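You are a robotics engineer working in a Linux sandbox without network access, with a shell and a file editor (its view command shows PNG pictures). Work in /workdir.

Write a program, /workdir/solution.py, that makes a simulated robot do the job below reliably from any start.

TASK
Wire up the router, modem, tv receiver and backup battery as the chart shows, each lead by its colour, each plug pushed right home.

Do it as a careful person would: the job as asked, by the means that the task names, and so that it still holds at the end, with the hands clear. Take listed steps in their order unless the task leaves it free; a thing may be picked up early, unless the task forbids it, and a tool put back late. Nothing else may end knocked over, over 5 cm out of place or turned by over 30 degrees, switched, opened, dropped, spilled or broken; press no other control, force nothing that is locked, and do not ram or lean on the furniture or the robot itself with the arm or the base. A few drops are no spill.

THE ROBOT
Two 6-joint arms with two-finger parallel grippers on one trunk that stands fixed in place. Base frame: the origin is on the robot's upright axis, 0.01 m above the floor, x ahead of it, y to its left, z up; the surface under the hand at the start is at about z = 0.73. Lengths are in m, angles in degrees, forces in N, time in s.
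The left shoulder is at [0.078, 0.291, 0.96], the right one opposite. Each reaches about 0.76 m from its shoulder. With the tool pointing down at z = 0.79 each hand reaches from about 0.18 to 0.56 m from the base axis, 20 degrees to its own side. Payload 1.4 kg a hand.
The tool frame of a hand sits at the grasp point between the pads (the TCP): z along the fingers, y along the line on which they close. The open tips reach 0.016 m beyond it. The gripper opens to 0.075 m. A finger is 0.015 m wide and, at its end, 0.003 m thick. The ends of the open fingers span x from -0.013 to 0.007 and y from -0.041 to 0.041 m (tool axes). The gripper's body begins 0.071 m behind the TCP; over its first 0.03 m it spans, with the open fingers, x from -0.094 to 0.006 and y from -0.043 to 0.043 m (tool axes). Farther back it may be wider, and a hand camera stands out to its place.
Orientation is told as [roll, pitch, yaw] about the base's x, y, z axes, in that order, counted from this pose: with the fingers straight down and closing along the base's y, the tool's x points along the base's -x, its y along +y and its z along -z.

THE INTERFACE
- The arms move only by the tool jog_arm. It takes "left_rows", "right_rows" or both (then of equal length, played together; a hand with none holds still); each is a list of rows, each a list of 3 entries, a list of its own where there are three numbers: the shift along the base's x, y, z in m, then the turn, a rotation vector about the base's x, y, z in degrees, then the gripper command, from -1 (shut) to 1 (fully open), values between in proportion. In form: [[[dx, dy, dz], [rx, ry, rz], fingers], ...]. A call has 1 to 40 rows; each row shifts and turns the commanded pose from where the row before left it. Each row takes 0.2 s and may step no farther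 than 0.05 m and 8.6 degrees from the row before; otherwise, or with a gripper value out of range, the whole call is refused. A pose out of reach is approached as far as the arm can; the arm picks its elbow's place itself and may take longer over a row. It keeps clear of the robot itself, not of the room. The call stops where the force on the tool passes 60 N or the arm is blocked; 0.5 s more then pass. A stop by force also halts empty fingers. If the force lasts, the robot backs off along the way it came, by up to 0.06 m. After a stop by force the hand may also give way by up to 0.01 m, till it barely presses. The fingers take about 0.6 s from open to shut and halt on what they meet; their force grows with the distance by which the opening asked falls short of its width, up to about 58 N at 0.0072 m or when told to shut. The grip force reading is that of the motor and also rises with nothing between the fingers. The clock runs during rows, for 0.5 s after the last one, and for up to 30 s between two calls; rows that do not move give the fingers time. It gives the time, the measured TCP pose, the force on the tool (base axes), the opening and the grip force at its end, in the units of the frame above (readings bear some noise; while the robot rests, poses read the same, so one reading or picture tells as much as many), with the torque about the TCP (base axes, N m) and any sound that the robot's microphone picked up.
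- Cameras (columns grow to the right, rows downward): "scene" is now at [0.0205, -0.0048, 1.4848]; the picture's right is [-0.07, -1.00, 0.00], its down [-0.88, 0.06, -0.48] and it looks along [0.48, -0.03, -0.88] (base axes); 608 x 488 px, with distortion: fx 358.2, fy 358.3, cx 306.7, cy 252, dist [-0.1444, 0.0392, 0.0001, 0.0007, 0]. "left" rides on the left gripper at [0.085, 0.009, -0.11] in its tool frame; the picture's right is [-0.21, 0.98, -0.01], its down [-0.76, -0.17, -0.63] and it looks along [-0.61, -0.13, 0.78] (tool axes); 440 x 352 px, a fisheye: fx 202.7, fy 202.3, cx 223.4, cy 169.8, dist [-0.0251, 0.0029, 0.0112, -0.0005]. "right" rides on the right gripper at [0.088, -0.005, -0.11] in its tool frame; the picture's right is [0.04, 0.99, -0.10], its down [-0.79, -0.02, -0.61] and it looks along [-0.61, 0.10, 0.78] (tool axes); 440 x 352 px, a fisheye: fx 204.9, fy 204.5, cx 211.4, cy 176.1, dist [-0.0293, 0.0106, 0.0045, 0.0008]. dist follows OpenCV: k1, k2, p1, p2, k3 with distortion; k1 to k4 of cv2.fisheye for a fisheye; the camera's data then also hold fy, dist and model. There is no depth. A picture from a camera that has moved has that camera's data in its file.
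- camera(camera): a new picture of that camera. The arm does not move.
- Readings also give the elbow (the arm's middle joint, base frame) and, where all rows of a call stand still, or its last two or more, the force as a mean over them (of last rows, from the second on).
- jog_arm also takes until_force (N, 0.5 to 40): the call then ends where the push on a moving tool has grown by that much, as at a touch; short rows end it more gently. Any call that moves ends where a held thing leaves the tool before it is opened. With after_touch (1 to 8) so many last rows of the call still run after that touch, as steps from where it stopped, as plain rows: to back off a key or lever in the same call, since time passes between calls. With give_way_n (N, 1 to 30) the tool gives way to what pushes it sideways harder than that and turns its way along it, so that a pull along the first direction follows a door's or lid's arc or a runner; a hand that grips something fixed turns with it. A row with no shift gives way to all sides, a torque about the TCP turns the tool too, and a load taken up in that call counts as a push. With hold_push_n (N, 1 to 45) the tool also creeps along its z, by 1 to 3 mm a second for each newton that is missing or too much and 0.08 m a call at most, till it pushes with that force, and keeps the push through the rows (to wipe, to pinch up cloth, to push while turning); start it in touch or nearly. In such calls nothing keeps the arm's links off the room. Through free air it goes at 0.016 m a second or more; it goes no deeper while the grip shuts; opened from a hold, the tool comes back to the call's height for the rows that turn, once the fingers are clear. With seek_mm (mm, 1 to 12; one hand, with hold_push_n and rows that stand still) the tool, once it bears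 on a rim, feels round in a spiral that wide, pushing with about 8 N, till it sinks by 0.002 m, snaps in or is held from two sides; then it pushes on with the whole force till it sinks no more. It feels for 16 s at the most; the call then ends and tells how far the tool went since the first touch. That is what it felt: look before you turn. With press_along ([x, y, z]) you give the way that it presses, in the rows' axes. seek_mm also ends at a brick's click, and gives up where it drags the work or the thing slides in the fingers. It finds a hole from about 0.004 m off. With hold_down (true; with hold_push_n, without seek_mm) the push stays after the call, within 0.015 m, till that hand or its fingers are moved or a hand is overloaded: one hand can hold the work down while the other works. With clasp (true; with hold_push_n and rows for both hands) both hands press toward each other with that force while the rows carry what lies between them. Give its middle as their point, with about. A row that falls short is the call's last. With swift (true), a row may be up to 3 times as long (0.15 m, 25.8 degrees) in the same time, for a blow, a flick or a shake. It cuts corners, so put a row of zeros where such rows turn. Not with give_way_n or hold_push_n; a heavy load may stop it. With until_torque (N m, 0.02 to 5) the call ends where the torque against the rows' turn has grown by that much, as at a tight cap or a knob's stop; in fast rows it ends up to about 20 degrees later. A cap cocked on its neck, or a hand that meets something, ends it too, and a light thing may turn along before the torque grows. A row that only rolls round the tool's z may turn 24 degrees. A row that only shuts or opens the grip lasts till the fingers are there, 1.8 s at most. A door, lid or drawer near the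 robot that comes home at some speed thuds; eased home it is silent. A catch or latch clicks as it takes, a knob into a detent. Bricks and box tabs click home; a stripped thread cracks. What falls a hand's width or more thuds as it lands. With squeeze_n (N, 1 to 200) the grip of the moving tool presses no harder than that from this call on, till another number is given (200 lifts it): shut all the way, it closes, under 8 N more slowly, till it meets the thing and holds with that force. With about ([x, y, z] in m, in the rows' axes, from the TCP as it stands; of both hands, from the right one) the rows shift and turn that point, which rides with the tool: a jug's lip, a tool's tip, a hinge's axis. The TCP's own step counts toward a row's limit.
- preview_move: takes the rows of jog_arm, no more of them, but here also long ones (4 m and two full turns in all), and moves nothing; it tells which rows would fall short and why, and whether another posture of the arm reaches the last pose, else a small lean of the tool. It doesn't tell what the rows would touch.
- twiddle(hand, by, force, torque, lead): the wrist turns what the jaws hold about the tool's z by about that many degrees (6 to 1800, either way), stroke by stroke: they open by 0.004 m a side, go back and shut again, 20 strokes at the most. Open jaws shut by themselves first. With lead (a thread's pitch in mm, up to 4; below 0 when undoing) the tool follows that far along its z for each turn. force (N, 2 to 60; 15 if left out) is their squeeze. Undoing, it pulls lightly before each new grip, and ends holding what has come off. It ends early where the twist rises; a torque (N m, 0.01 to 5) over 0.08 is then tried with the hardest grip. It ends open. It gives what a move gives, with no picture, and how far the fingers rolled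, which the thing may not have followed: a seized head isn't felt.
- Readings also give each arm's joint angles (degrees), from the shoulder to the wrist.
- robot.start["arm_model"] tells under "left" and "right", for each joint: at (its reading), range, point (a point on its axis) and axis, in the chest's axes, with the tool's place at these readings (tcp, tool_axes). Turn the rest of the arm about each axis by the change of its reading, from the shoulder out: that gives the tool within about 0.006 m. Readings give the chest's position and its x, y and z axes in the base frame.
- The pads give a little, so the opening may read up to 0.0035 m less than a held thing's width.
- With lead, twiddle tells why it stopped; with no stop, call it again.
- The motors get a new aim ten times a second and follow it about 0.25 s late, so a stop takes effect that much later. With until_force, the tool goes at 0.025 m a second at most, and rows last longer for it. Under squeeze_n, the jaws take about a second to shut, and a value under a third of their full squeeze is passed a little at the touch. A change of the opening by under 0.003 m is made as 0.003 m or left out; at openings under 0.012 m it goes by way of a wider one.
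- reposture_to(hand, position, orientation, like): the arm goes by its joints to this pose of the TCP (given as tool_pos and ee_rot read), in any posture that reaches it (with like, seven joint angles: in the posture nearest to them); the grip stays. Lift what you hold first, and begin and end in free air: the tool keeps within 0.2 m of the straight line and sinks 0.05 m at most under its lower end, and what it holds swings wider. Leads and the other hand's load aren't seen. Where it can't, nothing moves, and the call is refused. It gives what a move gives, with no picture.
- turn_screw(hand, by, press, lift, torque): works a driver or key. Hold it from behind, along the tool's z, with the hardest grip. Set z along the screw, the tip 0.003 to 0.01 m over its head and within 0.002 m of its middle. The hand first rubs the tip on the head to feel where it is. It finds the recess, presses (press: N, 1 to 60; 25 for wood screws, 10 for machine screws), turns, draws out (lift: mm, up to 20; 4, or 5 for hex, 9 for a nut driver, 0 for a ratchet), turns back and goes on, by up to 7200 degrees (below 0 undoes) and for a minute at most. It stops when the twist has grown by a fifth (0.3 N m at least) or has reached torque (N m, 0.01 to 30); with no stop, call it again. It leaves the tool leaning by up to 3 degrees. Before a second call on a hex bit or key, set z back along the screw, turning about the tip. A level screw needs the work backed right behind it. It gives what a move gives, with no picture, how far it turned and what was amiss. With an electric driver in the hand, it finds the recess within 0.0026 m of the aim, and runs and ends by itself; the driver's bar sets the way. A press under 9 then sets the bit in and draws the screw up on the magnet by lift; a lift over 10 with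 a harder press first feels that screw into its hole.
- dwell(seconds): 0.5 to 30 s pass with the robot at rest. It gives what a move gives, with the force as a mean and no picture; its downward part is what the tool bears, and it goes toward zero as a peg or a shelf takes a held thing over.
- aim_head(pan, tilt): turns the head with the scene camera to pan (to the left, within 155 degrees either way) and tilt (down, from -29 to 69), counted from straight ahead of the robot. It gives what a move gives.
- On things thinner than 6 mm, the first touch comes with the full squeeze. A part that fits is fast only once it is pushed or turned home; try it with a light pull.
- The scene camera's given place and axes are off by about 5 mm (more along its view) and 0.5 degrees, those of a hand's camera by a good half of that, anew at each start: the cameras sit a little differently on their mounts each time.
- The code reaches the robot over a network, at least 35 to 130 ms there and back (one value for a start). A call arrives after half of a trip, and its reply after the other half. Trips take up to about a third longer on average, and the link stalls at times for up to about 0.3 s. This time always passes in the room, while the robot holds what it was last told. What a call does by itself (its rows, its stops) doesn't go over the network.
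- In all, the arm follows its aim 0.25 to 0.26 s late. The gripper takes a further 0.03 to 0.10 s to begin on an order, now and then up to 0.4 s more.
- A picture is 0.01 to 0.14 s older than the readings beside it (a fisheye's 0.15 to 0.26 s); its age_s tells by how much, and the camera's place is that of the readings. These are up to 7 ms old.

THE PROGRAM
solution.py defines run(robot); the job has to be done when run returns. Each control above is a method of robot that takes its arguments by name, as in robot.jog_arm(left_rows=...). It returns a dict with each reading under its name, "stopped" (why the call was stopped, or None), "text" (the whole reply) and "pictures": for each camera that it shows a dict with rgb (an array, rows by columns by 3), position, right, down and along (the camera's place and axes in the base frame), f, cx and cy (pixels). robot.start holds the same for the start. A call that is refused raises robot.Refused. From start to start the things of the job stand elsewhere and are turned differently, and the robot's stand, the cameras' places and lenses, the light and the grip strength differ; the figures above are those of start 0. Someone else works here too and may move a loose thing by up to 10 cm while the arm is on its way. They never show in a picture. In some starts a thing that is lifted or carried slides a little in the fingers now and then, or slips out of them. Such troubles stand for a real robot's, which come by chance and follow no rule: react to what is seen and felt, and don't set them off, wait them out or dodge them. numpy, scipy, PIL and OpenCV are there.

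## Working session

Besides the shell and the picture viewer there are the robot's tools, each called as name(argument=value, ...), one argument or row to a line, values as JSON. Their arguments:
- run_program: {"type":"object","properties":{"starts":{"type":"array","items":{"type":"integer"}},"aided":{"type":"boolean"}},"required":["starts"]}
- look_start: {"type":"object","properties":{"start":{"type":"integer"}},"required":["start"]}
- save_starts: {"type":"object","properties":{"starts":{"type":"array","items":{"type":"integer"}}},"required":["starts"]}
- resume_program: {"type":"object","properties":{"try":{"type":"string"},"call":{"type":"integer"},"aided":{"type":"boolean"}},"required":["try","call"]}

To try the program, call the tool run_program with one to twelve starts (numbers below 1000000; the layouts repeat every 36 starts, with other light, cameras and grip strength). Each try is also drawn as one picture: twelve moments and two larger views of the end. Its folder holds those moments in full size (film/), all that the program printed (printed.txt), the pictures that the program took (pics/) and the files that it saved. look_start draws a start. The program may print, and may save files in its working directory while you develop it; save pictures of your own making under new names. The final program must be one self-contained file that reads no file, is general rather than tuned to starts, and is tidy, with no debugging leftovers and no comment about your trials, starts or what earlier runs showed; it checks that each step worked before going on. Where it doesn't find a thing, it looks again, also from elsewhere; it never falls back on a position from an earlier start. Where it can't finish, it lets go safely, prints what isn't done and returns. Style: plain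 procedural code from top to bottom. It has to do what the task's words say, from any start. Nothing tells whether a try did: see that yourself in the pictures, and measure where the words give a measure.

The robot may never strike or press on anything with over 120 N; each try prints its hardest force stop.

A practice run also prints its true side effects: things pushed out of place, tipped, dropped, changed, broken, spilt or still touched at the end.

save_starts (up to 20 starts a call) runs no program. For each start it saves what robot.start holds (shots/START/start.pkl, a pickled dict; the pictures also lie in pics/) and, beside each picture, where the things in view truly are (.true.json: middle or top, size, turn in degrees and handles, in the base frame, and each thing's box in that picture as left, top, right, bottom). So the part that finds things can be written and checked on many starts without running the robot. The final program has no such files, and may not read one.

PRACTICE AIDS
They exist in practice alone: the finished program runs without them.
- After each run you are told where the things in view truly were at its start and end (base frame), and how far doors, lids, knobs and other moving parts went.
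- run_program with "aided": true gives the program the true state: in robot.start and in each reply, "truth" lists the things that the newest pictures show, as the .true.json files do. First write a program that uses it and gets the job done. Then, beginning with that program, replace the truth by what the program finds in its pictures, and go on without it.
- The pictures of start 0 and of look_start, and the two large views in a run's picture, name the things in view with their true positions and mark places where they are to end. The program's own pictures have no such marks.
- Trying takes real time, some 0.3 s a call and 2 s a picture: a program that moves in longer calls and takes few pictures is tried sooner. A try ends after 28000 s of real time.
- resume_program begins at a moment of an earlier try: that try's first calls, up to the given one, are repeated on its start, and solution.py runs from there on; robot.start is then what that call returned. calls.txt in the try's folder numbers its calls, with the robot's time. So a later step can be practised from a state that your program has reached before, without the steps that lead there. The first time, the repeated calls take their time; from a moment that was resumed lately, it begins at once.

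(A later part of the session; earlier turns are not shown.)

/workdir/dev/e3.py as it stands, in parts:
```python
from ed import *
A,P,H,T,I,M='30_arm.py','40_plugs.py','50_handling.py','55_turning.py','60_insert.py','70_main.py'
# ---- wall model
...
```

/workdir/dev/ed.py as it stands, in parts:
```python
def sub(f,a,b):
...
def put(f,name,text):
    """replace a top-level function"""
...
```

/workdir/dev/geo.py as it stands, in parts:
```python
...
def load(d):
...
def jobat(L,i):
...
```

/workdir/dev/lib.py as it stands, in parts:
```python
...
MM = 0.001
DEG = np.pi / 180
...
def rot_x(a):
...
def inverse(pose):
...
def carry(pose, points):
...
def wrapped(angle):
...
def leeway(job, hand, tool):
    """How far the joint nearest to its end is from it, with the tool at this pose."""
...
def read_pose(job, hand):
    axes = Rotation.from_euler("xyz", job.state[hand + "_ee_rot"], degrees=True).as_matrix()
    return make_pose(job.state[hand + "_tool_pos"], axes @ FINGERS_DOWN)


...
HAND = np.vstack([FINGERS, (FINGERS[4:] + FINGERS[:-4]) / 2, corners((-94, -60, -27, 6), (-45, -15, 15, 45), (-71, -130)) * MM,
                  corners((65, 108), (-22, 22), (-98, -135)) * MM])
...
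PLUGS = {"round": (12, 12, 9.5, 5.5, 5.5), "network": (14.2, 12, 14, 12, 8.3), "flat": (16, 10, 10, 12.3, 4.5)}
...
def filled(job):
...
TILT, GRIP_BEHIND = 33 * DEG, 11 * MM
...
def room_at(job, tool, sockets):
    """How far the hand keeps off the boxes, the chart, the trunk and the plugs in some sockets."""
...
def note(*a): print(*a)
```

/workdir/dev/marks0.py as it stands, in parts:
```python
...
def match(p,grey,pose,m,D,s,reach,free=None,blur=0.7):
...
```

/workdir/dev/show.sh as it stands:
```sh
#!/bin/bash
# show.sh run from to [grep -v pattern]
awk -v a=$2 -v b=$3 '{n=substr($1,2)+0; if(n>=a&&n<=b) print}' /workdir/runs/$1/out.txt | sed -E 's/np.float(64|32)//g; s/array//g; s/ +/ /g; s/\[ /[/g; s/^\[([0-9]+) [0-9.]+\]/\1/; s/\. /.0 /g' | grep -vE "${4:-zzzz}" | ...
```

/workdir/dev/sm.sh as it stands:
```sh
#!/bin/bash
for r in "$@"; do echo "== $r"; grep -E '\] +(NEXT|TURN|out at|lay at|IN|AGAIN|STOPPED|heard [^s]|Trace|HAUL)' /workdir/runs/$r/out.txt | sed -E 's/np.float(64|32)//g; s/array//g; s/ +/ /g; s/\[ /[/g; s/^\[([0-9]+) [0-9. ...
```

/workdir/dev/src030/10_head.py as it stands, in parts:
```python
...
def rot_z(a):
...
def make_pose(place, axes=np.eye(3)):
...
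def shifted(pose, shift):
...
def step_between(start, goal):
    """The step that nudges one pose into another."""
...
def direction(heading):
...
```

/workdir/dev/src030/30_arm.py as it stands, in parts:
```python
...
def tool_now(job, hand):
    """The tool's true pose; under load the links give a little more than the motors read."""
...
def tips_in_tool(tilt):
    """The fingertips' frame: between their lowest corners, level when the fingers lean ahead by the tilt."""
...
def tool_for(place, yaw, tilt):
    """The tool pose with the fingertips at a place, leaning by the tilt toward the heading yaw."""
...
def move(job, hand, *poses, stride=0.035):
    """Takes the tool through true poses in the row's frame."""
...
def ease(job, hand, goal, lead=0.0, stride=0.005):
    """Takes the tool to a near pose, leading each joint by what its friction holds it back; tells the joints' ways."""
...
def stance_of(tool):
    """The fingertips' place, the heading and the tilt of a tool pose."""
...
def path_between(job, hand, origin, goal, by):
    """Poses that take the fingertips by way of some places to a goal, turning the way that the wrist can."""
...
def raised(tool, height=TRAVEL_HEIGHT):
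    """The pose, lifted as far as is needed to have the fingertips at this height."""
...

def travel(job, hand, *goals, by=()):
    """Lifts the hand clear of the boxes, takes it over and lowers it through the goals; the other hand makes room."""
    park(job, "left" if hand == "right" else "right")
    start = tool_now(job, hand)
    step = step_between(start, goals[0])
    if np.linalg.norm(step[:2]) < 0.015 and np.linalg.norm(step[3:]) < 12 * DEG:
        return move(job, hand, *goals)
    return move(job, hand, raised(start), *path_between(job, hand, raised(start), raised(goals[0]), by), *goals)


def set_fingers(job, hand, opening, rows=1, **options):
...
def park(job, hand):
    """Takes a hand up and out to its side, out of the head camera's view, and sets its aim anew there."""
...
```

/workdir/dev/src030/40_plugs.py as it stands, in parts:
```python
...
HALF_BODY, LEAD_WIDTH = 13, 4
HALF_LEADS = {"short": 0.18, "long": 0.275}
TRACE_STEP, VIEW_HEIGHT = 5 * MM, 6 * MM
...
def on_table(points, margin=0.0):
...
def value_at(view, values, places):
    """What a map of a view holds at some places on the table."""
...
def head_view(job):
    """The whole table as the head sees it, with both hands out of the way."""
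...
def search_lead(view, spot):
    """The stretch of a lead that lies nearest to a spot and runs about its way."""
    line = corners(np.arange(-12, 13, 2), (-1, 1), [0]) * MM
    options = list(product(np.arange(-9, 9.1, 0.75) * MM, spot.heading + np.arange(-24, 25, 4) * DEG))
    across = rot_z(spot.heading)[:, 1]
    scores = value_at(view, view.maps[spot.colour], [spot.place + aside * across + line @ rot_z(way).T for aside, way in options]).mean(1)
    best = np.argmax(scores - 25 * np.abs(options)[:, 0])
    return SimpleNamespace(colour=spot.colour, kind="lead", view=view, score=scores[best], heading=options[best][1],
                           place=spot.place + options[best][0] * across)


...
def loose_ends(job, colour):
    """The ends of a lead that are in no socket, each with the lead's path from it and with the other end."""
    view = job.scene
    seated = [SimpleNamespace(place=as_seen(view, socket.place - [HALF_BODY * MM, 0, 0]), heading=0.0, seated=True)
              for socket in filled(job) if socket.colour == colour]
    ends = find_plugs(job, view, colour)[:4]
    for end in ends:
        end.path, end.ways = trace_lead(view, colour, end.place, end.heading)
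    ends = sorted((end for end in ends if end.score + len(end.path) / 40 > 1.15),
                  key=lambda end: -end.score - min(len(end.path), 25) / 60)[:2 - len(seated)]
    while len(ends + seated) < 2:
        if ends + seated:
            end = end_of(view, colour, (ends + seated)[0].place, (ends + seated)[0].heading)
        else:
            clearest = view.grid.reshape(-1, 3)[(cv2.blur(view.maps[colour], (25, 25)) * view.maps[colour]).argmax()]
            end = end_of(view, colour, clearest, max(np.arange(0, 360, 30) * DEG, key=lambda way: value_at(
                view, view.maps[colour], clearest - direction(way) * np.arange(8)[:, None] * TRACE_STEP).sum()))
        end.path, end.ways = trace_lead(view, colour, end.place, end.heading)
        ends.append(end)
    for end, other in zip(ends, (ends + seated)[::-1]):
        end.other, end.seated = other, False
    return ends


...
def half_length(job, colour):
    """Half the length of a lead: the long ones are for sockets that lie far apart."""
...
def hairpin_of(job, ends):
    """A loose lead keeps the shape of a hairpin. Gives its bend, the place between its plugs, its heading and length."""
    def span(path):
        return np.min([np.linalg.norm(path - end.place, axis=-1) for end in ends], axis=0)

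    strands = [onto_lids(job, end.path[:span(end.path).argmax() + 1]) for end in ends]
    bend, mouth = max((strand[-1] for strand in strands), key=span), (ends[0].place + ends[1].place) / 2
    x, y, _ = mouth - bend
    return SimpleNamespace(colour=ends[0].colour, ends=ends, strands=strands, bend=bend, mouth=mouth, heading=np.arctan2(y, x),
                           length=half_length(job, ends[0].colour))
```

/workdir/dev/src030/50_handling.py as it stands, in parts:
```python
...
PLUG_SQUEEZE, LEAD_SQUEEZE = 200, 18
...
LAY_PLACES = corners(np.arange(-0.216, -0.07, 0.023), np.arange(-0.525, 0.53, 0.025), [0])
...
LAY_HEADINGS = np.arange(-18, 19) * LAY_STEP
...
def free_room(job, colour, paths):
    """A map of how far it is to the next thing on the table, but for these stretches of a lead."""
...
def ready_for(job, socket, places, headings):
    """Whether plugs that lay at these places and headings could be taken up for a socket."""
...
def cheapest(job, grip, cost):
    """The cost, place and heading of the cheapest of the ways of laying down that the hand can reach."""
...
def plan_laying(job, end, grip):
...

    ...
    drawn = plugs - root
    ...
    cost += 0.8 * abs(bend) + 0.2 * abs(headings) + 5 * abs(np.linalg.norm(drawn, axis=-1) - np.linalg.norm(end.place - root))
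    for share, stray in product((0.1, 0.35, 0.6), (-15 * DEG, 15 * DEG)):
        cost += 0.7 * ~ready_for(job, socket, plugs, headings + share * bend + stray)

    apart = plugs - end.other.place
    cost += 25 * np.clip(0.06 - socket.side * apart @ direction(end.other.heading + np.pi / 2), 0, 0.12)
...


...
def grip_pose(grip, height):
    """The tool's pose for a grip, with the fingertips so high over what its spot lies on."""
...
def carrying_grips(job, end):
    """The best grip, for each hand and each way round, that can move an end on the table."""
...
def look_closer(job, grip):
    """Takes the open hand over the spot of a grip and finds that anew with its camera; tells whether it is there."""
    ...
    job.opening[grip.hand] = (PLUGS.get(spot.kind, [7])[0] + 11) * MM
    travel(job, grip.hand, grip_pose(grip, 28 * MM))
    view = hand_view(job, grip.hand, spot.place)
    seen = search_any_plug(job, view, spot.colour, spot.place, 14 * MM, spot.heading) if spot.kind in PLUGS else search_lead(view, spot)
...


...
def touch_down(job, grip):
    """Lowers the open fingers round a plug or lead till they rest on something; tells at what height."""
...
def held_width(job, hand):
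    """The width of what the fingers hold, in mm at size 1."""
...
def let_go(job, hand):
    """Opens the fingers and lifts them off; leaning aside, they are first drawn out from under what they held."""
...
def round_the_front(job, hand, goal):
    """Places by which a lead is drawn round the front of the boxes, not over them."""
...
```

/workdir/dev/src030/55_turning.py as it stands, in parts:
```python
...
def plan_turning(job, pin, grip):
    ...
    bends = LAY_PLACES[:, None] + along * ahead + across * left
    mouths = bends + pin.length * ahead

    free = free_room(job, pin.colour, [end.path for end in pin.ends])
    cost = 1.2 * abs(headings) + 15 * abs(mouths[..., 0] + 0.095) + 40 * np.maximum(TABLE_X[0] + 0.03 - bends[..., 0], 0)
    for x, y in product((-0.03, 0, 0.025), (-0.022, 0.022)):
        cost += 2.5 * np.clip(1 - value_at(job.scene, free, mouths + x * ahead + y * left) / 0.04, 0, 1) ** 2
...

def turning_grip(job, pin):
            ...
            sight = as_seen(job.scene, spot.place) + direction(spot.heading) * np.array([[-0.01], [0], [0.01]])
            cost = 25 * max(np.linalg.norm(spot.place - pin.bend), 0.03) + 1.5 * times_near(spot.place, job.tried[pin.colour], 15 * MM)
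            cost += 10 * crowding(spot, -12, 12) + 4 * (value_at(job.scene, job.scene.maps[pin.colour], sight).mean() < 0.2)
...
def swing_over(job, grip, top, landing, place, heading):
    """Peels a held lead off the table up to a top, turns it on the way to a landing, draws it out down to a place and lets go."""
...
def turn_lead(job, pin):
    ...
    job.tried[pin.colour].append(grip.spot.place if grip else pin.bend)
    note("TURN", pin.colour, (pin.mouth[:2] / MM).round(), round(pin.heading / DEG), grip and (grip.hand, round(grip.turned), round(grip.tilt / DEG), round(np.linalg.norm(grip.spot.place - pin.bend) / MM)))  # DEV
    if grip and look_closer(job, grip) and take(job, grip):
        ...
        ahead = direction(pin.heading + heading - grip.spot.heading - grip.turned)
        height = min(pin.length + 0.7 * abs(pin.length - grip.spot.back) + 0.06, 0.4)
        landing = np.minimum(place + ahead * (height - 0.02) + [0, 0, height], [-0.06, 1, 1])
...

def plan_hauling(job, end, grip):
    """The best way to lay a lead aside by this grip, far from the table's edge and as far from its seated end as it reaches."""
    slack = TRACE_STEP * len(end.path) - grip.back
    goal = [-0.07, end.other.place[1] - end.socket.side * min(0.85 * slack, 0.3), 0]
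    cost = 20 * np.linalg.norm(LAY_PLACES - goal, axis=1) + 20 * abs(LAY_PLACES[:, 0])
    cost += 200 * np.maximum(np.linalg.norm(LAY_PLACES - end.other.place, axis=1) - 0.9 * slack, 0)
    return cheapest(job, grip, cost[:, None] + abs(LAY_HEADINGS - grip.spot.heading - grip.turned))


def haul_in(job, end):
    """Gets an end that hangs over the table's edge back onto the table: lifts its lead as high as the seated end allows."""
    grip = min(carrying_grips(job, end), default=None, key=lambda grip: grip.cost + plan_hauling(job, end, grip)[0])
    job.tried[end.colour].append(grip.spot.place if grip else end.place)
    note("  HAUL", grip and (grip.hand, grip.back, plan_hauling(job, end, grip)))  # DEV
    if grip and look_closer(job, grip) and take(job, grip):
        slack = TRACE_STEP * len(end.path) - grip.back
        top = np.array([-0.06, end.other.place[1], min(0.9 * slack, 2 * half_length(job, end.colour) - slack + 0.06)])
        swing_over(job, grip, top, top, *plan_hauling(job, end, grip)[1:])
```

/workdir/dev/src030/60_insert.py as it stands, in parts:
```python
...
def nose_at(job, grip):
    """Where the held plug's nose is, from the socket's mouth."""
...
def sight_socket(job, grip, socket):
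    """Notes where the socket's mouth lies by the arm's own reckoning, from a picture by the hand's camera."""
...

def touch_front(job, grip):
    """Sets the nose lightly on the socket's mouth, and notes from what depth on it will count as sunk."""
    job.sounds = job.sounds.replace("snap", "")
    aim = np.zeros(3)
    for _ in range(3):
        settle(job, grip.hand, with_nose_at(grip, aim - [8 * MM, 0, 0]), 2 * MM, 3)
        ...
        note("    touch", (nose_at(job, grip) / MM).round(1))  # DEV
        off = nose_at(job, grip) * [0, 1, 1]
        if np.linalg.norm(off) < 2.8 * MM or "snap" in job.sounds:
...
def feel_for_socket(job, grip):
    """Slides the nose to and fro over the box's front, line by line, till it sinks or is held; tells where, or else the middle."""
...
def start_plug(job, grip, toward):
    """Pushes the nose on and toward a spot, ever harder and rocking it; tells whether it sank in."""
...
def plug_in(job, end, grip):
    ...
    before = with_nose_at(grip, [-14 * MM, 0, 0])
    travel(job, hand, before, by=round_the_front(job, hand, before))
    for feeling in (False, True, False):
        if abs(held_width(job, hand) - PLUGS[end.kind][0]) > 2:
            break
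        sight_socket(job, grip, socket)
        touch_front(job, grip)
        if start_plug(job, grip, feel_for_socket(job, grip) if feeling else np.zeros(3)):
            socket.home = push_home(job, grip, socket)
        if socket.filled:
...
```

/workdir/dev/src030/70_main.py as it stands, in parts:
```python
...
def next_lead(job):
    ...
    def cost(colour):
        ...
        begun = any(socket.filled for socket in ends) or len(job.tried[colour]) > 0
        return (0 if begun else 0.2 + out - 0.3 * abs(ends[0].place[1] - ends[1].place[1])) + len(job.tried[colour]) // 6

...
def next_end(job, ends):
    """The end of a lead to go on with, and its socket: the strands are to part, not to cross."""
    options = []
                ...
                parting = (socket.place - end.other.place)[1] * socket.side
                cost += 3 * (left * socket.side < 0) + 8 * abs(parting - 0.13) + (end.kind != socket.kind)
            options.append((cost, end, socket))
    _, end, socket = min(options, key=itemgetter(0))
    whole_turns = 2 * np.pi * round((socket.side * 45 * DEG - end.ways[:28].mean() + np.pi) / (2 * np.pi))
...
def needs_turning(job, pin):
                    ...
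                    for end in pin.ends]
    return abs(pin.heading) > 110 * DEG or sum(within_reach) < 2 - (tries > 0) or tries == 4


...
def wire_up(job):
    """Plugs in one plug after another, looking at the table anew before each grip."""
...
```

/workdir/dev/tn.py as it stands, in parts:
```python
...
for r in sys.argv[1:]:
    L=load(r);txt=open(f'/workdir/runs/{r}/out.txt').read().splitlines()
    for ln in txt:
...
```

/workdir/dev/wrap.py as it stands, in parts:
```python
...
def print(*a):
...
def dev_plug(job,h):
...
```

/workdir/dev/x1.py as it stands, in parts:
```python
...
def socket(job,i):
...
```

View /tmp/m.png

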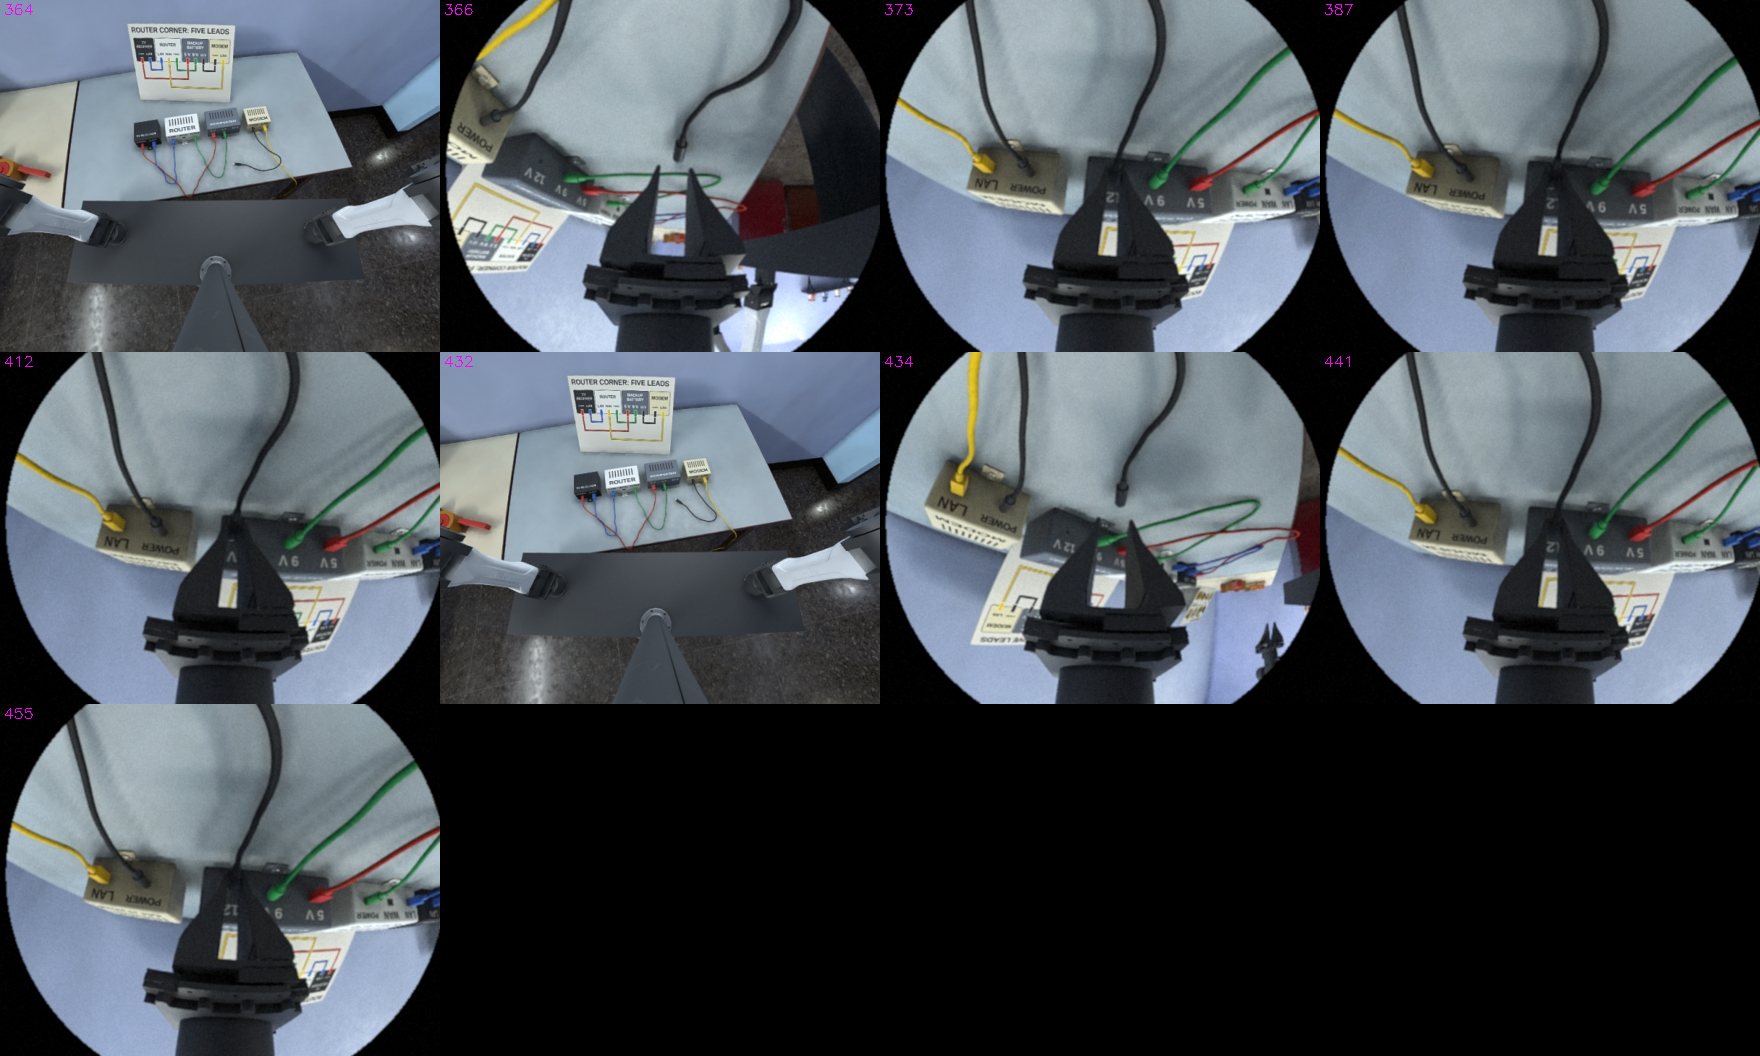

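```bash
cd /workdir/dev; export OMP_NUM_THREADS=1; cat > nb.py <<'E'
from lib import *
from geo import *
import sys,re
A=[]
for r in sys.argv[1:]:
    L=load(r);txt=open(f'/workdir/runs/{r}/out.txt').read().splitlines();first=None;out=[]
    job=None
    for ln in txt:
        m=re.match(r'\[(\d+) [\d.]+\] +(\w+)',ln)
        if not m: continue
        i=int(m[1])
        if m[2]=='NEXT': first=None;n=0;job=jobat(L,i)
        if m[2]=='sight': n+=1
        if m[2]=='touch' and first is None: first=i
        if m[2]=='IN':
            hand='left' if ' left ' in ln else 'right';kind=[k for k in PLUGS if k in ln][0]
            def pl(i):
                s=L[i][2];P=[t for t in s['truth'] if 'plug' in t['name']]
                return min(P,key=lambda t:np.linalg.norm(np.subtract(t['centre'],s[hand+'_tool_pos'])))
            a,b=pl(first-1),pl(i+2)
            if a['name']!=b['name']: b=pl(i)
            d=(np.subtract(a['centre'],b['centre']))@job.row[:3,:3]/MM
            l=13+PLUGS[kind][2];yaw=wrapped(2*(a['yaw']*DEG+np.pi/2-np.arctan2(job.row[1,0],job.row[0,0])))/2
            e=np.array([d[1]+l*yaw,d[2]-l*np.sin((a['tilt']-90)*DEG),a['tilt']-90])
            if abs(e).max()<12: A.append(e)
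            out.append(f"({e[0]:.1f},{e[1]:.1f}){'*'*(n-1)}")
    print(r,' '.join(out))
A=np.array(A);print(A.mean(0),np.median(A,0),A.std(0))
E
python3 nb.py 025_start36 025_start37 025_start42 025_start43 030_start37 030_start42 030_start43 030_start44
```

```text
025_start36 (2.4,-0.4) (0.4,-1.4) (-0.5,-1.0) (-1.9,0.6) (-1.8,0.0) (1.8,1.0) (-0.4,0.2) (-0.9,1.4) (0.2,0.0)
025_start37 (-0.2,-0.8) (0.1,-0.4) (0.1,-0.5) (0.3,-1.0) (-2.5,1.0)* (-0.2,-0.4) (6.3,-4.4)
025_start42 (0.2,-1.0) (0.4,0.6) (-1.5,0.6) (-0.9,-1.0) (0.4,0.0)
025_start43 (-0.1,0.6) (-0.7,-1.0) (1.6,0.9) (1.3,-1.4) (1.5,-1.5) (1.7,-1.9) (-0.5,-1.4) (1.5,-0.4)
030_start37 (-1.2,0.2) (0.3,0.6) (0.8,0.5) (-1.6,-2.4) (-0.1,-0.8) (-0.8,0.0) (1.0,0.0) (0.4,2.6) (2.3,-1.4)*
030_start42 (-0.3,-1.0) (-1.3,0.6) (1.1,1.0) (-0.8,-1.0) (1.0,-0.5) (-0.2,-0.5) (-0.0,-3.5) (2.0,0.0)** (0.9,0.2)
030_start43 (0.9,0.6) (-1.1,2.6) (3.2,-0.5) (0.1,1.1) (-0.7,2.8) (0.7,-1.0) (-0.6,1.1) (1.1,0.5) (0.3,0.0) (0.3,-1.6)
030_start44 (-0.2,2.6) (0.4,1.0) (-1.2,-0.4) (0.5,0.6) (-1.9,-0.4) (0.6,1.0) (2.6,-1.0) (0.7,0.1) (-0.5,-0.2) (0.8,-0.8)
[ 0.2592 -0.1498  0.791 ] [0.2492 0.     1.    ] [1.3688 1.2595 1.4816]
```

```bash
cd /workdir/dev; export OMP_NUM_THREADS=1; cat ed.py; grep -n "def find_row" -A32 src/20_row.py; cat > e4.py <<'E'
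from ed import *
put('30_arm.py','travel','''def travel(job, hand, *goals, by=()):
    """Lifts the hand clear of the boxes, takes it over and lowers it through the goals; tells whether it got there."""
    park(job, "left" if hand == "right" else "right")
    start = tool_now(job, hand)
    step = step_between(start, goals[0])
    near = np.linalg.norm(step[:2]) < 0.015 and np.linalg.norm(step[3:]) < 12 * DEG
    over = [] if near else [raised(start), *path_between(job, hand, raised(start), raised(goals[0]), by)]
    move(job, hand, *over, *goals)
    return np.linalg.norm(step_between(tool_now(job, hand), goals[-1])[:3]) < 0.03
''')
sub('40_plugs.py','np.arange(-9, 9.1, 0.75) * MM','np.arange(-18, 18.1, 0.75) * MM')
sub('40_plugs.py','HALF_LEADS = {"short": 0.18, "long": 0.275}','HALF_LEADS = {"short": 0.21, "long": 0.31}')
sub('40_plugs.py','''length=half_length(job, ends[0].colour))''','''half=half_length(job, ends[0].colour))''')
sub('40_plugs.py','its heading and length."""','its heading and half length."""')
sub('40_plugs.py','''        end.other, end.seated = other, False
''','''        end.other, end.seated, end.at_edge = other, False, not on_table(end.place, 0.04)
        end.hangs = end.at_edge and not end.kind and TRACE_STEP * len(end.path) < 2 * half_length(job, colour) - 0.1
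''')
sub('50_handling.py','''    travel(job, grip.hand, grip_pose(grip, 28 * MM))
''','''    if not travel(job, grip.hand, grip_pose(grip, 28 * MM)):
        return False
''')
sub('50_handling.py','''    for share, stray in product((0.1, 0.35, 0.6), (-15 * DEG, 15 * DEG)):
        cost += 0.7 * ~ready_for(job, socket, plugs, headings + share * bend + stray)
''','''    for share, stray in product((0.1, 0.35, 0.6), (-15 * DEG, 15 * DEG)):
        cost += 0.7 * ~ready_for(job, socket, plugs, headings + share * bend + stray)
    cost += 0.25 * len(job.tried[end.colour]) * ~ready_for(job, socket, plugs, end.heading + 0.1 * (headings - end.heading))
''')
put('50_handling.py','take','''def pinch(job, grip):
    """Shuts the fingers on a plug or lead, notes how it sits in them and lifts it; tells whether it came along."""
    hand = grip.hand
    set_fingers(job, hand, 0, 3, squeeze_n=PLUG_SQUEEZE if grip.spot.kind in PLUGS else LEAD_SQUEEZE)
    tool = tool_now(job, hand)
    tips, heading, tilt = stance_of(tool)
    grip.held = tips_in_tool(tilt) @ make_pose([(grip.spot.place - tips) @ direction(heading), 0, 0])
    note("    shut: width", round(held_width(job, hand), 1), "ahead", round((grip.spot.place - tips) @ direction(heading) / MM, 1), "z", round(tips[2] / MM, 1), dev_plug(job, hand))  # DEV
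    ease(job, hand, shifted(tool, [0, 0, 25 * MM]), stride=0.013)
    return job.state[hand + "_grip_width"] > 0.2 * MM and held_width(job, hand) < 21 and tool_now(job, hand)[2, 3] > tool[2, 3] + 10 * MM


def take(job, grip):
    """Sets the fingers down round a plug or lead and picks it up; tells whether it is held."""
    hand, spot = grip.hand, grip.spot
    place, sight = spot.place, spot.place - spot.view.eye
    for _ in range(3):
        floor = touch_down(job, grip)
        spot.place = place + sight * [1, 1, 0] / sight[2] * np.clip(floor, -6 * MM, 3 * MM)
        miss = abs(step_between(tool_now(job, hand), grip_pose(grip, floor))[:3] @ rot_z(spot.heading))
        note("    down: floor", round(floor / MM, 1), "miss", miss / MM, dev_plug(job, hand))  # DEV
        if miss[0] < (3 if grip.final else 6 if spot.kind in PLUGS else 14) * MM and miss[1] < 4 * MM:
            break
    if floor < 9 * MM and miss[1] < 7 * MM and pinch(job, grip):
        return True
    let_go(job, hand)
    return False
''')
sub('55_turning.py','''    mouths = bends + pin.length * ahead
''','''    mouths = bends + (pin.half - 0.033) * ahead
    last_down = LAY_PLACES[:, None] + (pin.half - abs(pin.half - spot.back) - 0.04) * ahead
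''')
sub('55_turning.py','''    for x, y in product((-0.03, 0, 0.025)''','''    cost += 30 * np.maximum(-0.105 - last_down[..., 0], 0)
    for x, y in product((-0.03, 0, 0.025)''')
sub('55_turning.py','25 * max(np.linalg.norm(spot.place - pin.bend), 0.03) +','25 * max(abs(pin.half - spot.back), 0.03) +')
sub('55_turning.py','round(np.linalg.norm(grip.spot.place - pin.bend) / MM)))','round((pin.half - grip.spot.back) / MM)))')
sub('55_turning.py','min(pin.length + 0.7 * abs(pin.length - grip.spot.back) + 0.06, 0.4)','min(pin.half + 0.8 * abs(pin.half - grip.spot.back) + 0.025, 0.4)')
put('55_turning.py','plan_hauling','''def plan_hauling(job, end, grip):
    """The best place and heading to sweep a hanging lead to, so that a good half of it lies between the fingers and its seated end."""
    start, seated = grip.spot.place * [1, 1, 0], end.other.place * [1, 1, 0]
    ways = np.linspace(start, LAY_PLACES, 20)
    cost = 60 * abs(np.linalg.norm(LAY_PLACES - seated, axis=1) - half_length(job, end.colour) - 0.03)
    cost += 8 * (value_at(job.scene, free_room(job, end.colour, [end.path]), ways) < 6 * MM).mean(0)
    cost += 2 * (end.socket.side * (LAY_PLACES - seated)[:, 1] > 0) + 10 * abs(LAY_PLACES[:, 0] + 0.17)
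    x, y, _ = (seated - LAY_PLACES).T
    return cheapest(job, grip, cost[:, None] + 3 * abs(LAY_HEADINGS - np.arctan2(y, x)[:, None] / 2))
''')
put('55_turning.py','haul_in','''def haul_in(job, end):
    """Draws up an end that hangs over the table's edge: the lead runs through the open fingers, is hung up and laid out anew."""
    grip = min(carrying_grips(job, end), default=None, key=lambda grip: grip.cost + plan_hauling(job, end, grip)[0])
    job.tried[end.colour].append(grip.spot.place if grip else end.place)
    note("  HAUL", grip and (grip.hand, grip.back, plan_hauling(job, end, grip)))  # DEV
    if not (grip and look_closer(job, grip)):
        return
    hand, spot = grip.hand, grip.spot
    _, place, heading = plan_hauling(job, end, grip)
    touch_down(job, grip)
    set_fingers(job, hand, 13 * MM)
    for x, y, yaw in np.linspace([*spot.place[:2], spot.heading + grip.turned], [*place[:2], heading], 14)[1:]:
        ease(job, hand, tool_for([x, y, stance_of(tool_now(job, hand))[0][2] - 2.5 * MM], yaw, grip.tilt), stride=0.01)
        note("    sweep", (stance_of(tool_now(job, hand))[0] / MM).round(1), round(y / MM), round(tool_now(job, hand)[2, 1] / DEG, 1), dev_plug(job, hand), [t["centre"] for t in job.state.get("truth", []) if end.colour in t["name"] and t["centre"][2] < 0.745 and "plug" in t["name"]])  # DEV
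    spot.place, spot.heading = place, heading - grip.turned
    if pinch(job, grip):
        top = np.array([-0.06, end.other.place[1], np.linalg.norm(place - end.other.place) - 0.02])
        swing_over(job, grip, top, top, place, heading)
    else:
        let_go(job, hand)
''')
sub('60_insert.py','def touch_front(job, grip):\n    """Sets the nose lightly on the socket\'s mouth,','def touch_front(job, grip, spot):\n    """Sets the nose lightly on a spot of the socket\'s mouth,')
sub('60_insert.py','    aim = np.zeros(3)\n','    aim = spot.copy()\n')
sub('60_insert.py','off = nose_at(job, grip) * [0, 1, 1]','off = nose_at(job, grip) * [0, 1, 1] - spot')
sub('60_insert.py','''    travel(job, hand, before, by=round_the_front(job, hand, before))
    for feeling in (False, True, False):
        if abs(held_width(job, hand) - PLUGS[end.kind][0]) > 2:
            break
        sight_socket(job, grip, socket)
        touch_front(job, grip)
        if start_plug(job, grip, feel_for_socket(job, grip) if feeling else np.zeros(3)):
''','''    arrived = travel(job, hand, before, by=round_the_front(job, hand, before))
    for higher, feeling in ((0, False), (2, False), (0, True), (-1, False)):
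        if not arrived or abs(held_width(job, hand) - PLUGS[end.kind][0]) > 2:
            break
        spot = np.array([0, 0, higher * MM])
        sight_socket(job, grip, socket)
        touch_front(job, grip, spot)
        if start_plug(job, grip, feel_for_socket(job, grip) if feeling else spot):
''')
sub('70_main.py','len(job.tried[colour]) // 6','len(job.tried[colour]) // 8')
sub('70_main.py','''+ (end.kind != socket.kind)
''','''+ (end.kind != socket.kind)
                cost += 12 * (end.other.at_edge and len(job.tried[end.colour]) < 4)
''')
sub('70_main.py','''the strands are to part, not to cross."""''','''one at the table's edge comes first; the strands are to part, not to cross."""''')
sub('70_main.py','''or tries == 4
''','''or tries == 4 or any(end.hangs for end in pin.ends)
''')
E
python3 e4.py; cat > xh.py <<'E'
def finish(job):
    job.state=job.robot.dwell(seconds=0.5)
    global ROUNDS
    ROUNDS=NR
    wire_up(job)
    head_view(job)
E
echo NR=2 > xn.py; python3 build.py dev xh.py xn.py 030_start37:123
```

```text
def sub(f,a,b):
    f='/workdir/dev/src/'+f;s=open(f).read(); assert s.count(a)>=1,(f,a); open(f,'w').write(s.replace(a,b,1))
def put(f,name,text):
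    """replace a top-level function"""
    import re
    f='/workdir/dev/src/'+f;s=open(f).read();a=s.index(f'def {name}(');m=re.search(r'\n\n\n|\Z',s[a:])
    open(f,'w').write(s[:a]+(text.strip('\n')+'\n\n\n' if text.strip() else '')+s[a+m.end():])
154:def find_row(picture):
155-    """The row's pose in the base frame, the head camera's pose in the row's frame, and the boxes' size."""
156-    told, grey, cell = told_camera(picture), cv2.GaussianBlur(grey_of(picture), (0, 0), 1), 4 * MM
157-    pattern = np.full((36, 160), 120, np.float32)
158-    for box in BOXES:
159-        paint_hull(pattern, (box_corners(box, 0.98)[:, 1::-1] + [0.32, 0.02]) / cell, 1.15 * box[5])
160-    grid = corners(np.arange(0.25, 0.9, cell), np.arange(-0.7, 0.7, cell), [0.8])
161-    grid = grid.reshape(-1, len(np.arange(-0.7, 0.7, cell)), 3)
162-    options = []
163-    for yaw in np.arange(-30, 31, 2) * DEG:
164-        top_view = sample(grey, project(picture, told, grid @ rot_z(yaw).T))
165-        _, score, _, (i, j) = cv2.minMaxLoc(cv2.matchTemplate(top_view, pattern, cv2.TM_CCOEFF_NORMED))
166-        options.append((score, make_pose(rot_z(yaw) @ (grid[j, i] + [0.02, 0.32, -0.058]), rot_z(yaw))))
167-    guess = inverse(max(options, key=lambda option: option[0])[1]) @ told
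168-    fits = [place_camera(picture, guess, size, (6, 3, 2), slack=0.01, size_slack=0.03) for size in (0.92, 0.96, 1.0, 1.04, 1.08)]
169-    fit = max(filter(None, fits), key=lambda fit: fit.score, default=None)
170-    if fit is None:
171-        return None
172-    row = told @ inverse(fit.camera)
173-    return make_pose(row[:3, 3], rot_z(np.arctan2(-row[0, 1], row[1, 1]))), fit.camera, fit.size
174-
175-
```

resume_program(
  try="030_start37",
  call=123,
  aided=true,
)

```text
start 37: the program ran to its end; ended at 301 s after 42 calls; force stops 0; side effects: none; picture: runs/031_start37/film.png
truly, at the start (base frame, m): blue lead middle [0.332, 0.366, 0.733]; blue network plug middle [0.257, 0.389, 0.736], turned 36.0 degrees; blue network plug middle [0.229, 0.423, 0.736], turned 73.0 degrees; red lead middle [0.501, 0.377, 0.734]; red round plug middle [0.407, 0.293, 0.736], turned 153.0 degrees; red flat plug middle [0.37, 0.292, 0.735], turned 117.0 degrees; green lead middle [0.359, 0.043, 0.733]; green round plug middle [0.315, 0.136, 0.736], turned 1.0 degrees; green round plug middle [0.354, 0.159, 0.736], turned 10.0 degrees; black lead middle [0.653, -0.531, 0.731]; black round plug middle [0.542, -0.511, 0.736], turned 66.0 degrees; black round plug middle [0.586, -0.455, 0.736], turned 41.0 degrees; yellow lead middle [0.523, -0.259, 0.732]; yellow network plug middle [0.455, -0.213, 0.736], turned 40.0 degrees; yellow network plug middle [0.39, -0.116, 0.736], turned 93.0 degrees
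truly, at the end (base frame, m): blue lead middle [0.332, 0.366, 0.733]; blue network plug middle [0.257, 0.389, 0.736], turned 36.0 degrees; blue network plug middle [0.229, 0.423, 0.736], turned 73.0 degrees; red lead middle [0.501, 0.377, 0.734]; red round plug middle [0.407, 0.293, 0.736], turned 153.0 degrees; red flat plug middle [0.37, 0.292, 0.735], turned 117.0 degrees; green lead middle [0.36, -0.002, 0.743]; green round plug middle [0.453, 0.079, 0.756], turned -80.0 degrees; green round plug middle [0.472, -0.043, 0.756], turned -80.0 degrees; black lead middle [0.653, -0.531, 0.731]; black round plug middle [0.542, -0.511, 0.736], turned 66.0 degrees; black round plug middle [0.586, -0.455, 0.736], turned 41.0 degrees; yellow lead middle [0.322, -0.268, 0.74]; yellow network plug middle [0.344, -0.118, 0.736], turned 9.0 degrees; yellow network plug middle [0.502, -0.215, 0.756], turned -79.0 degrees; red tape gun middle [0.309, 0.834, 0.759], turned 78.0 degrees
```

```bash
cd /workdir/dev; export OMP_NUM_THREADS=1; W=170 ./show.sh 031_start37 0 100 'push|feel' | sed -E 's/T\[0.50.*\] -[0-9.]+ 90//' | cut -c1-170; rm -f /tmp/m.png; python3 hs.py 031_start37 0-100
```

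```text
2 NEXT yellow None [-223.0 -269.] 190 0 L 40 to ROUTER WAN 0
2 HAUL ('right', 0.03, ((0.8218645753092626), ([-0.22, -0.53, 0.0 ]), (0.3490658503988659)))
4 see lead [-195.2 -256.6] -168 score 1.0 crowd 0.0
9 sweep [-197.5 -270.1 2.2] -277 2.1 F[1.6 -1.3 -7.4] w12.7  [[0.246, -0.26, 0.39]]
10 sweep [-196.7 -279.6 2.4] -298 4.1 F[1.4 -4.3 -7.6] w12.5  [[0.248, -0.258, 0.39]]
11 sweep [-197.0 -313.5 1.8] -319 1.2 F[-0.1 -2.0 -4.0 ] w12.7  [[0.251, -0.264, 0.396]]
12 sweep [-196.3 -331.3 1.9] -339 1.8 F[-0.2 -2.4 -4.5] w12.7  [[0.257, -0.285, 0.402]]
13 sweep [-199.2 -354.9 1.7] -360 1.2 F[-0.2 -2.0 -4.3] w12.6  [[0.264, -0.308, 0.411]]
14 sweep [-201.6 -374.4 1.9] -380 1.3 F[-0.4 -2.2 -4.9] w12.7  [[0.274, -0.333, 0.416]]
15 sweep [-203.4 -390.5 2.0 ] -401 2.1 F[-0.7 -2.9 -4.9] w12.7  [[0.283, -0.354, 0.421]]
16 sweep [-204.6 -405.3 2.1] -422 3.4 F[-0.8 -3.9 -5.1] w12.6 T[0.542, -0.511, 0.736] 66.0 90 [[0.291, -0.372, 0.426]]
17 sweep [-206.6 -425.6 2.1] -442 3.3 F[-1.0 -3.8 -5.3] w12.7 T[0.542, -0.511, 0.736] 66.0 90 [[0.297, -0.388, 0.438]]
18 sweep [-208.2 -445.2 1.9] -463 3.1 F[-1.4 -3.6 -4.6] w12.7 T[0.542, -0.511, 0.736] 66.0 90 [[0.299, -0.398, 0.451]]
19 sweep [-208.9 -459.6 2.2] -484 4.3 F[-1.6 -4.4 -4.9] w12.7 T[0.542, -0.511, 0.736] 66.0 90 [[0.299, -0.404, 0.462]]
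20 sweep [-209.1 -475.6 2.2] -504 4.9 F[-1.9 -5.0 -4.8] w12.7 T[0.542, -0.511, 0.736] 66.0 90 [[0.297, -0.412, 0.477]]
21 sweep [-209.5 -495.6 2.5] -525 5.3 F[-2.1 -5.2 -5.1] w12.7 T[0.542, -0.511, 0.736] 66.0 90 [[0.292, -0.424, 0.496]]
22 shut: width 3.1 ahead -16.9 z 2.0 F[-2.1 -4.9 -4.4] w2.0 T[0.542, -0.511, 0.736] 66.0 90
30 NEXT yellow network [-110.0 -318.] 63 0.75 L 113 to ROUTER WAN 1
30 grip ('right', (0, 15, 0.07, (2.8)))
32 see lead [-154.6 -369.8] 22 score 0.98 crowd 0.02
34 down: floor 0.5 miss [0.15 0.48 0.0 ] F[2.0 -0.4 -8.7] w18.1 T[0.409, -0.29, 0.736] -15.0 90
35 shut: width 4.4 ahead 3.1 z 0.4 F[2.0 -0.7 -8.8] w3.2 T[0.41, -0.289, 0.736] -16.0 90
36 lay at [-147.0 -200.] from 63 to 70 cost 2.2
37 laid F[0.7 0.4 -3.2] w3.1 T[0.345, -0.114, 0.736] 25.0 90
```

View /tmp/m.png

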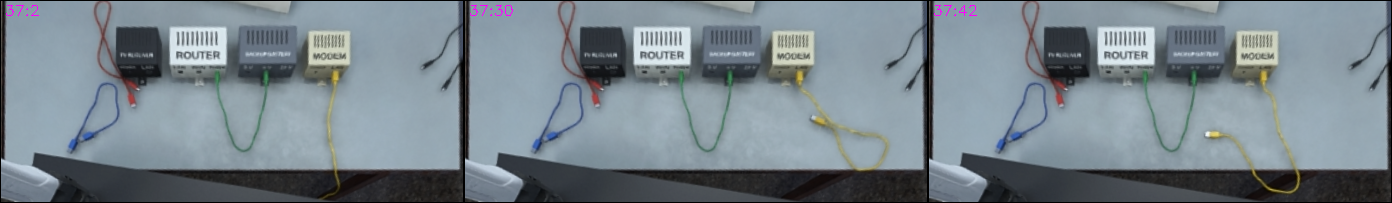

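```bash
cd /workdir/dev; export OMP_NUM_THREADS=1; python3 - <<'E'
from ed import *
sub('55_turning.py','spot.place, spot.heading = place, heading - grip.turned','spot.place, spot.heading = stance_of(tool_now(job, hand))[0], heading - grip.turned')
sub('55_turning.py','np.linalg.norm(place - end.other.place) - 0.02])\n        swing_over(job, grip, top, top, place, heading)','np.linalg.norm(spot.place - end.other.place) - 0.01])\n        swing_over(job, grip, top, top, spot.place, heading)')
E
sed -i 's/    global ROUNDS/    job.rolls=getattr(job,"rolls",0)\n    global ROUNDS/' xh.py; echo NR=3 > xn.py; ./sm.sh 025_start42 | tail -12; python3 build.py dev xh.py xn.py 025_start42:327
```

```text
247 TURN yellow [-62 -348] -173 L 281 ('right', -3, 33, 122); out [-101 -149] -58 c 2.3
261 TURN blue [-141 413] 146 L 180 ('left', 0, 15, 22); out [-103 128] 34 c 1.1
278 blue net [-126 108] 36 0.84 L 27 >ROUT.LAN 1; IN
300 blue net [-116 94] 213 0.8 L 74 >RECE.LAN 0; lay [-101 225] from 213 to 80 c 0.9
315 blue net [-110 216] 82 0.79 L 74 >RECE.LAN 1; lay [-78 325] from 82 to 20 c 2.0
327 blue net [-46 338] 22 0.81 L 52 >RECE.LAN 2; lay [-78 325] from 24 to 20 c 2.0
340 blue net [-82 320] 29 0.81 L 71 >RECE.LAN 3; lay [-101 150] from 15 to -70 c 2.4
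353 blue net [-112 188] 38 0.71 L 77 >RECE.LAN 4; lay [-101 225] from 36 to 50 c 1.8
368 blue net [-96 202] 56 0.73 L 79 >RECE.LAN 5; lay [-101 350] from 58 to 100 c 3.2
380 TURN black [60 -434] 175 L 171 ('right', -3, 42, 62)
395 TURN black [55 -434] 178 L 173 ('right', -3, 42, 67)
415 TURN black [50 -435] 177 L 175 ('right', -3, 42, 70)
```

resume_program(
  try="025_start42",
  call=327,
  aided=true,
)

```text
start 42: the program ran to its end; ended at 687 s after 38 calls; force stops 0; side effects: none; picture: runs/032_start42/film.png
truly, at the start (base frame, m): blue lead middle [0.454, 0.482, 0.734]; blue network plug middle [0.348, 0.512, 0.737], turned 58.0 degrees; blue network plug middle [0.375, 0.553, 0.737], turned 66.0 degrees; red lead middle [0.574, 0.387, 0.757]; red round plug middle [0.423, 0.337, 0.737], turned 125.0 degrees; red flat plug middle [0.456, 0.413, 0.736], turned 84.0 degrees; green lead middle [0.439, 0.108, 0.734]; green round plug middle [0.35, 0.173, 0.737], turned 45.0 degrees; green round plug middle [0.383, 0.205, 0.737], turned 40.0 degrees; black lead middle [0.714, -0.311, 0.734]; black round plug middle [0.62, -0.321, 0.737], turned 72.0 degrees; black round plug middle [0.605, -0.281, 0.737], turned 83.0 degrees; yellow lead middle [0.648, -0.184, 0.734]; yellow network plug middle [0.507, -0.234, 0.737], turned 123.0 degrees; yellow network plug middle [0.485, -0.2, 0.737], turned 122.0 degrees
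truly, at the end (base frame, m): blue lead middle [0.412, 0.338, 0.753]; blue network plug middle [0.51, 0.262, 0.758], turned 92.0 degrees; blue network plug middle [0.362, 0.421, 0.74], turned 148.0 degrees; red lead middle [0.376, 0.234, 0.744]; red round plug middle [0.501, 0.388, 0.757], turned -91.0 degrees; red flat plug middle [0.517, 0.093, 0.758], turned -90.0 degrees; green lead middle [0.414, 0.104, 0.75]; green round plug middle [0.514, 0.166, 0.758], turned -88.0 degrees; green round plug middle [0.52, 0.045, 0.758], turned -90.0 degrees; black lead middle [0.714, -0.311, 0.734]; black round plug middle [0.62, -0.321, 0.737], turned 72.0 degrees; black round plug middle [0.605, -0.281, 0.737], turned 83.0 degrees; yellow lead middle [0.35, 0.059, 0.74]; yellow network plug middle [0.482, 0.007, 0.74], turned -76.0 degrees; yellow network plug middle [0.432, -0.093, 0.737], turned -137.0 degrees
```

```bash
cd /workdir/dev; export OMP_NUM_THREADS=1; W=170 ./show.sh 032_start42 0 200 'push|feel' | cut -c1-150; rm -f /tmp/m.png; python3 hs.py 032_start42 0-200
```

```text
2 NEXT blue network [-44.0 338.] 20 0.8 L 52 to TV RECEIVER LAN 2
2 grip ('left', 'FINAL')
4 see network [-35.8 337.3] 7 score 0.76 crowd 0.01
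6 down: floor 1.0 miss [0.66 0.12 0.02] F[3.6 0.8 -7.1] w25.5 T[0.455, 0.461, 0.742] 138.0 80
7 shut: width 12.1 ahead 9.0 z 1.2 F[3.4 0.6 -6.9] w10.5 T[0.455, 0.461, 0.739] -170.0 85
8 lay at [-78.0 325.] from 7 to 20 cost 2.0
8 roll 62.0
9 laid F[-0.6 -1.2 0.6] w10.5 T[0.415, 0.446, 0.744] 120.0 87
14 NEXT blue network [-104.0 322.] 40 0.83 L 74 to TV RECEIVER LAN 3
14 grip ('left', 'FINAL')
16 see network [-97.3 325.8] 26 score 0.78 crowd 0.03
18 down: floor 1.6 miss [0.24 0.51 0.0 ] F[6.1 3.0 -13.1] w26.5 T[0.4, 0.442, 0.74] 135.0 90
19 shut: width 12.1 ahead 6.2 z 1.9 F[4.8 2.2 -10.9] w10.5 T[0.402, 0.445, 0.739] -56.0 90
20 lay at [-78.0 350.] from 26 to 70 cost 2.0
21 laid F[1.5 1.9 -3.8] w10.5 T[0.431, 0.467, 0.742] -43.0 89
26 NEXT blue network [-84.0 330.] 36 0.84 L 51 to TV RECEIVER LAN 4
26 grip ('left', 'FINAL')
28 see network [-81.8 332.3] 43 score 0.83 crowd 0.03
30 down: floor 1.5 miss [0.45 0.88 0.02] F[4.8 2.7 -10.4] w26.9 T[0.416, 0.449, 0.741] 144.0 85
31 shut: width 12.1 ahead 9.4 z 1.6 F[4.8 2.4 -10.5] w10.5 T[0.416, 0.449, 0.745] -136.0 87
32 lay at [-124.0 300.] from 43 to 20 cost 2.3
32 roll 62.0
33 laid F[0.2 -0.6 0.5] w10.5 T[0.376, 0.416, 0.746] 117.0 88
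```

View /tmp/m.png

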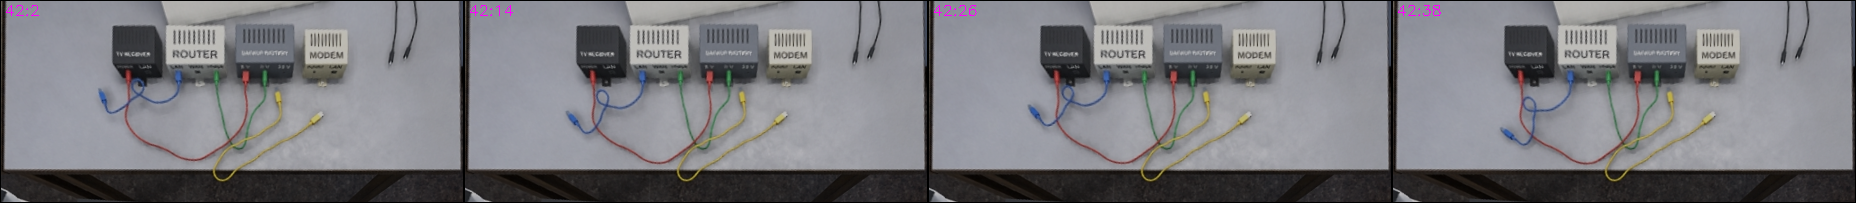

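```bash
cd /workdir/dev; export OMP_NUM_THREADS=1; python3 build.py; python3 - <<'E'
from lib import *
from geo import *
L=load('032_start42');job=jobat(L,14)
held=tips_in_tool(TILT)@make_pose([.01,0,0])
for place in ([-.08,.35,0],[-.14,.3,0],[-.14,.1,0]):
  for lean in (75,62,-62,-75):
    o=[]
    for h in range(-90,91,30):
        p=make_pose(place,rot_z(h*DEG))@ make_pose([0, 0, 14 * MM], rot_x(lean*DEG)) @ make_pose([0, 0, -7 * MM]) @ inverse(held)
        o.append(f"{leeway(job,'left',p)/DEG:4.0f}/{room_at(job,p,filled(job))/MM:3.0f}")
    print(place,lean,' '.join(o),round(carry(p,HAND)[:,2].min()/MM))
E
```

```text
[-0.08, 0.35, 0] 75  -19/ 89  -49/ 87  -52/ 69  -21/ 25   11/  0  -36/  0  -48/  0 -12
[-0.08, 0.35, 0] 62  -26/ 87  -23/ 87  -31/ 69    0/ 28   22/  0   -8/  0  -38/  0 -4
[-0.08, 0.35, 0] -62  -45/ 37  -42/ 87  -31/ 87   22/ 84   28/ 77  -20/ 74  -33/ 73 -4
[-0.08, 0.35, 0] -75  -52/ 37  -50/ 88  -44/ 89   -0/ 87   12/ 80  -40/ 76  -56/ 76 -12
[-0.14, 0.3, 0] 75  -28/ 35  -76/ 59  -71/ 22  -21/ 37   13/ 20  -22/  0  -47/  0 -12
[-0.14, 0.3, 0] 62  -30/ 40  -51/ 59  -52/ 22    0/ 36   22/ 30    3/  0  -38/  0 -4
[-0.14, 0.3, 0] -62  -44/  4  -40/ 56   -6/ 98   23/ 35   19/ 26  -44/ 59  -58/ 40 -4
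[-0.14, 0.3, 0] -75  -50/  4  -48/ 56  -34/ 98   16/ 40    2/ 25  -63/ 58  -80/ 36 -12
[-0.14, 0.1, 0] 75  -80/ 46  -66/ 68   -3/ 33   16/ 48  -29/ 21  -48/  3  -50/  0 -12
[-0.14, 0.1, 0] 62  -58/ 51  -47/ 69   15/ 33   23/ 47   -3/ 29  -39/  5  -44/  0 -4
[-0.14, 0.1, 0] -62  -39/  0    2/  0   22/ 29    4/ 41  -52/ 37  -54/ 67  -25/ 51 -4
[-0.14, 0.1, 0] -75  -47/  0  -23/  0   14/ 20  -16/ 41  -71/ 36  -78/ 63  -20/ 47 -12
```

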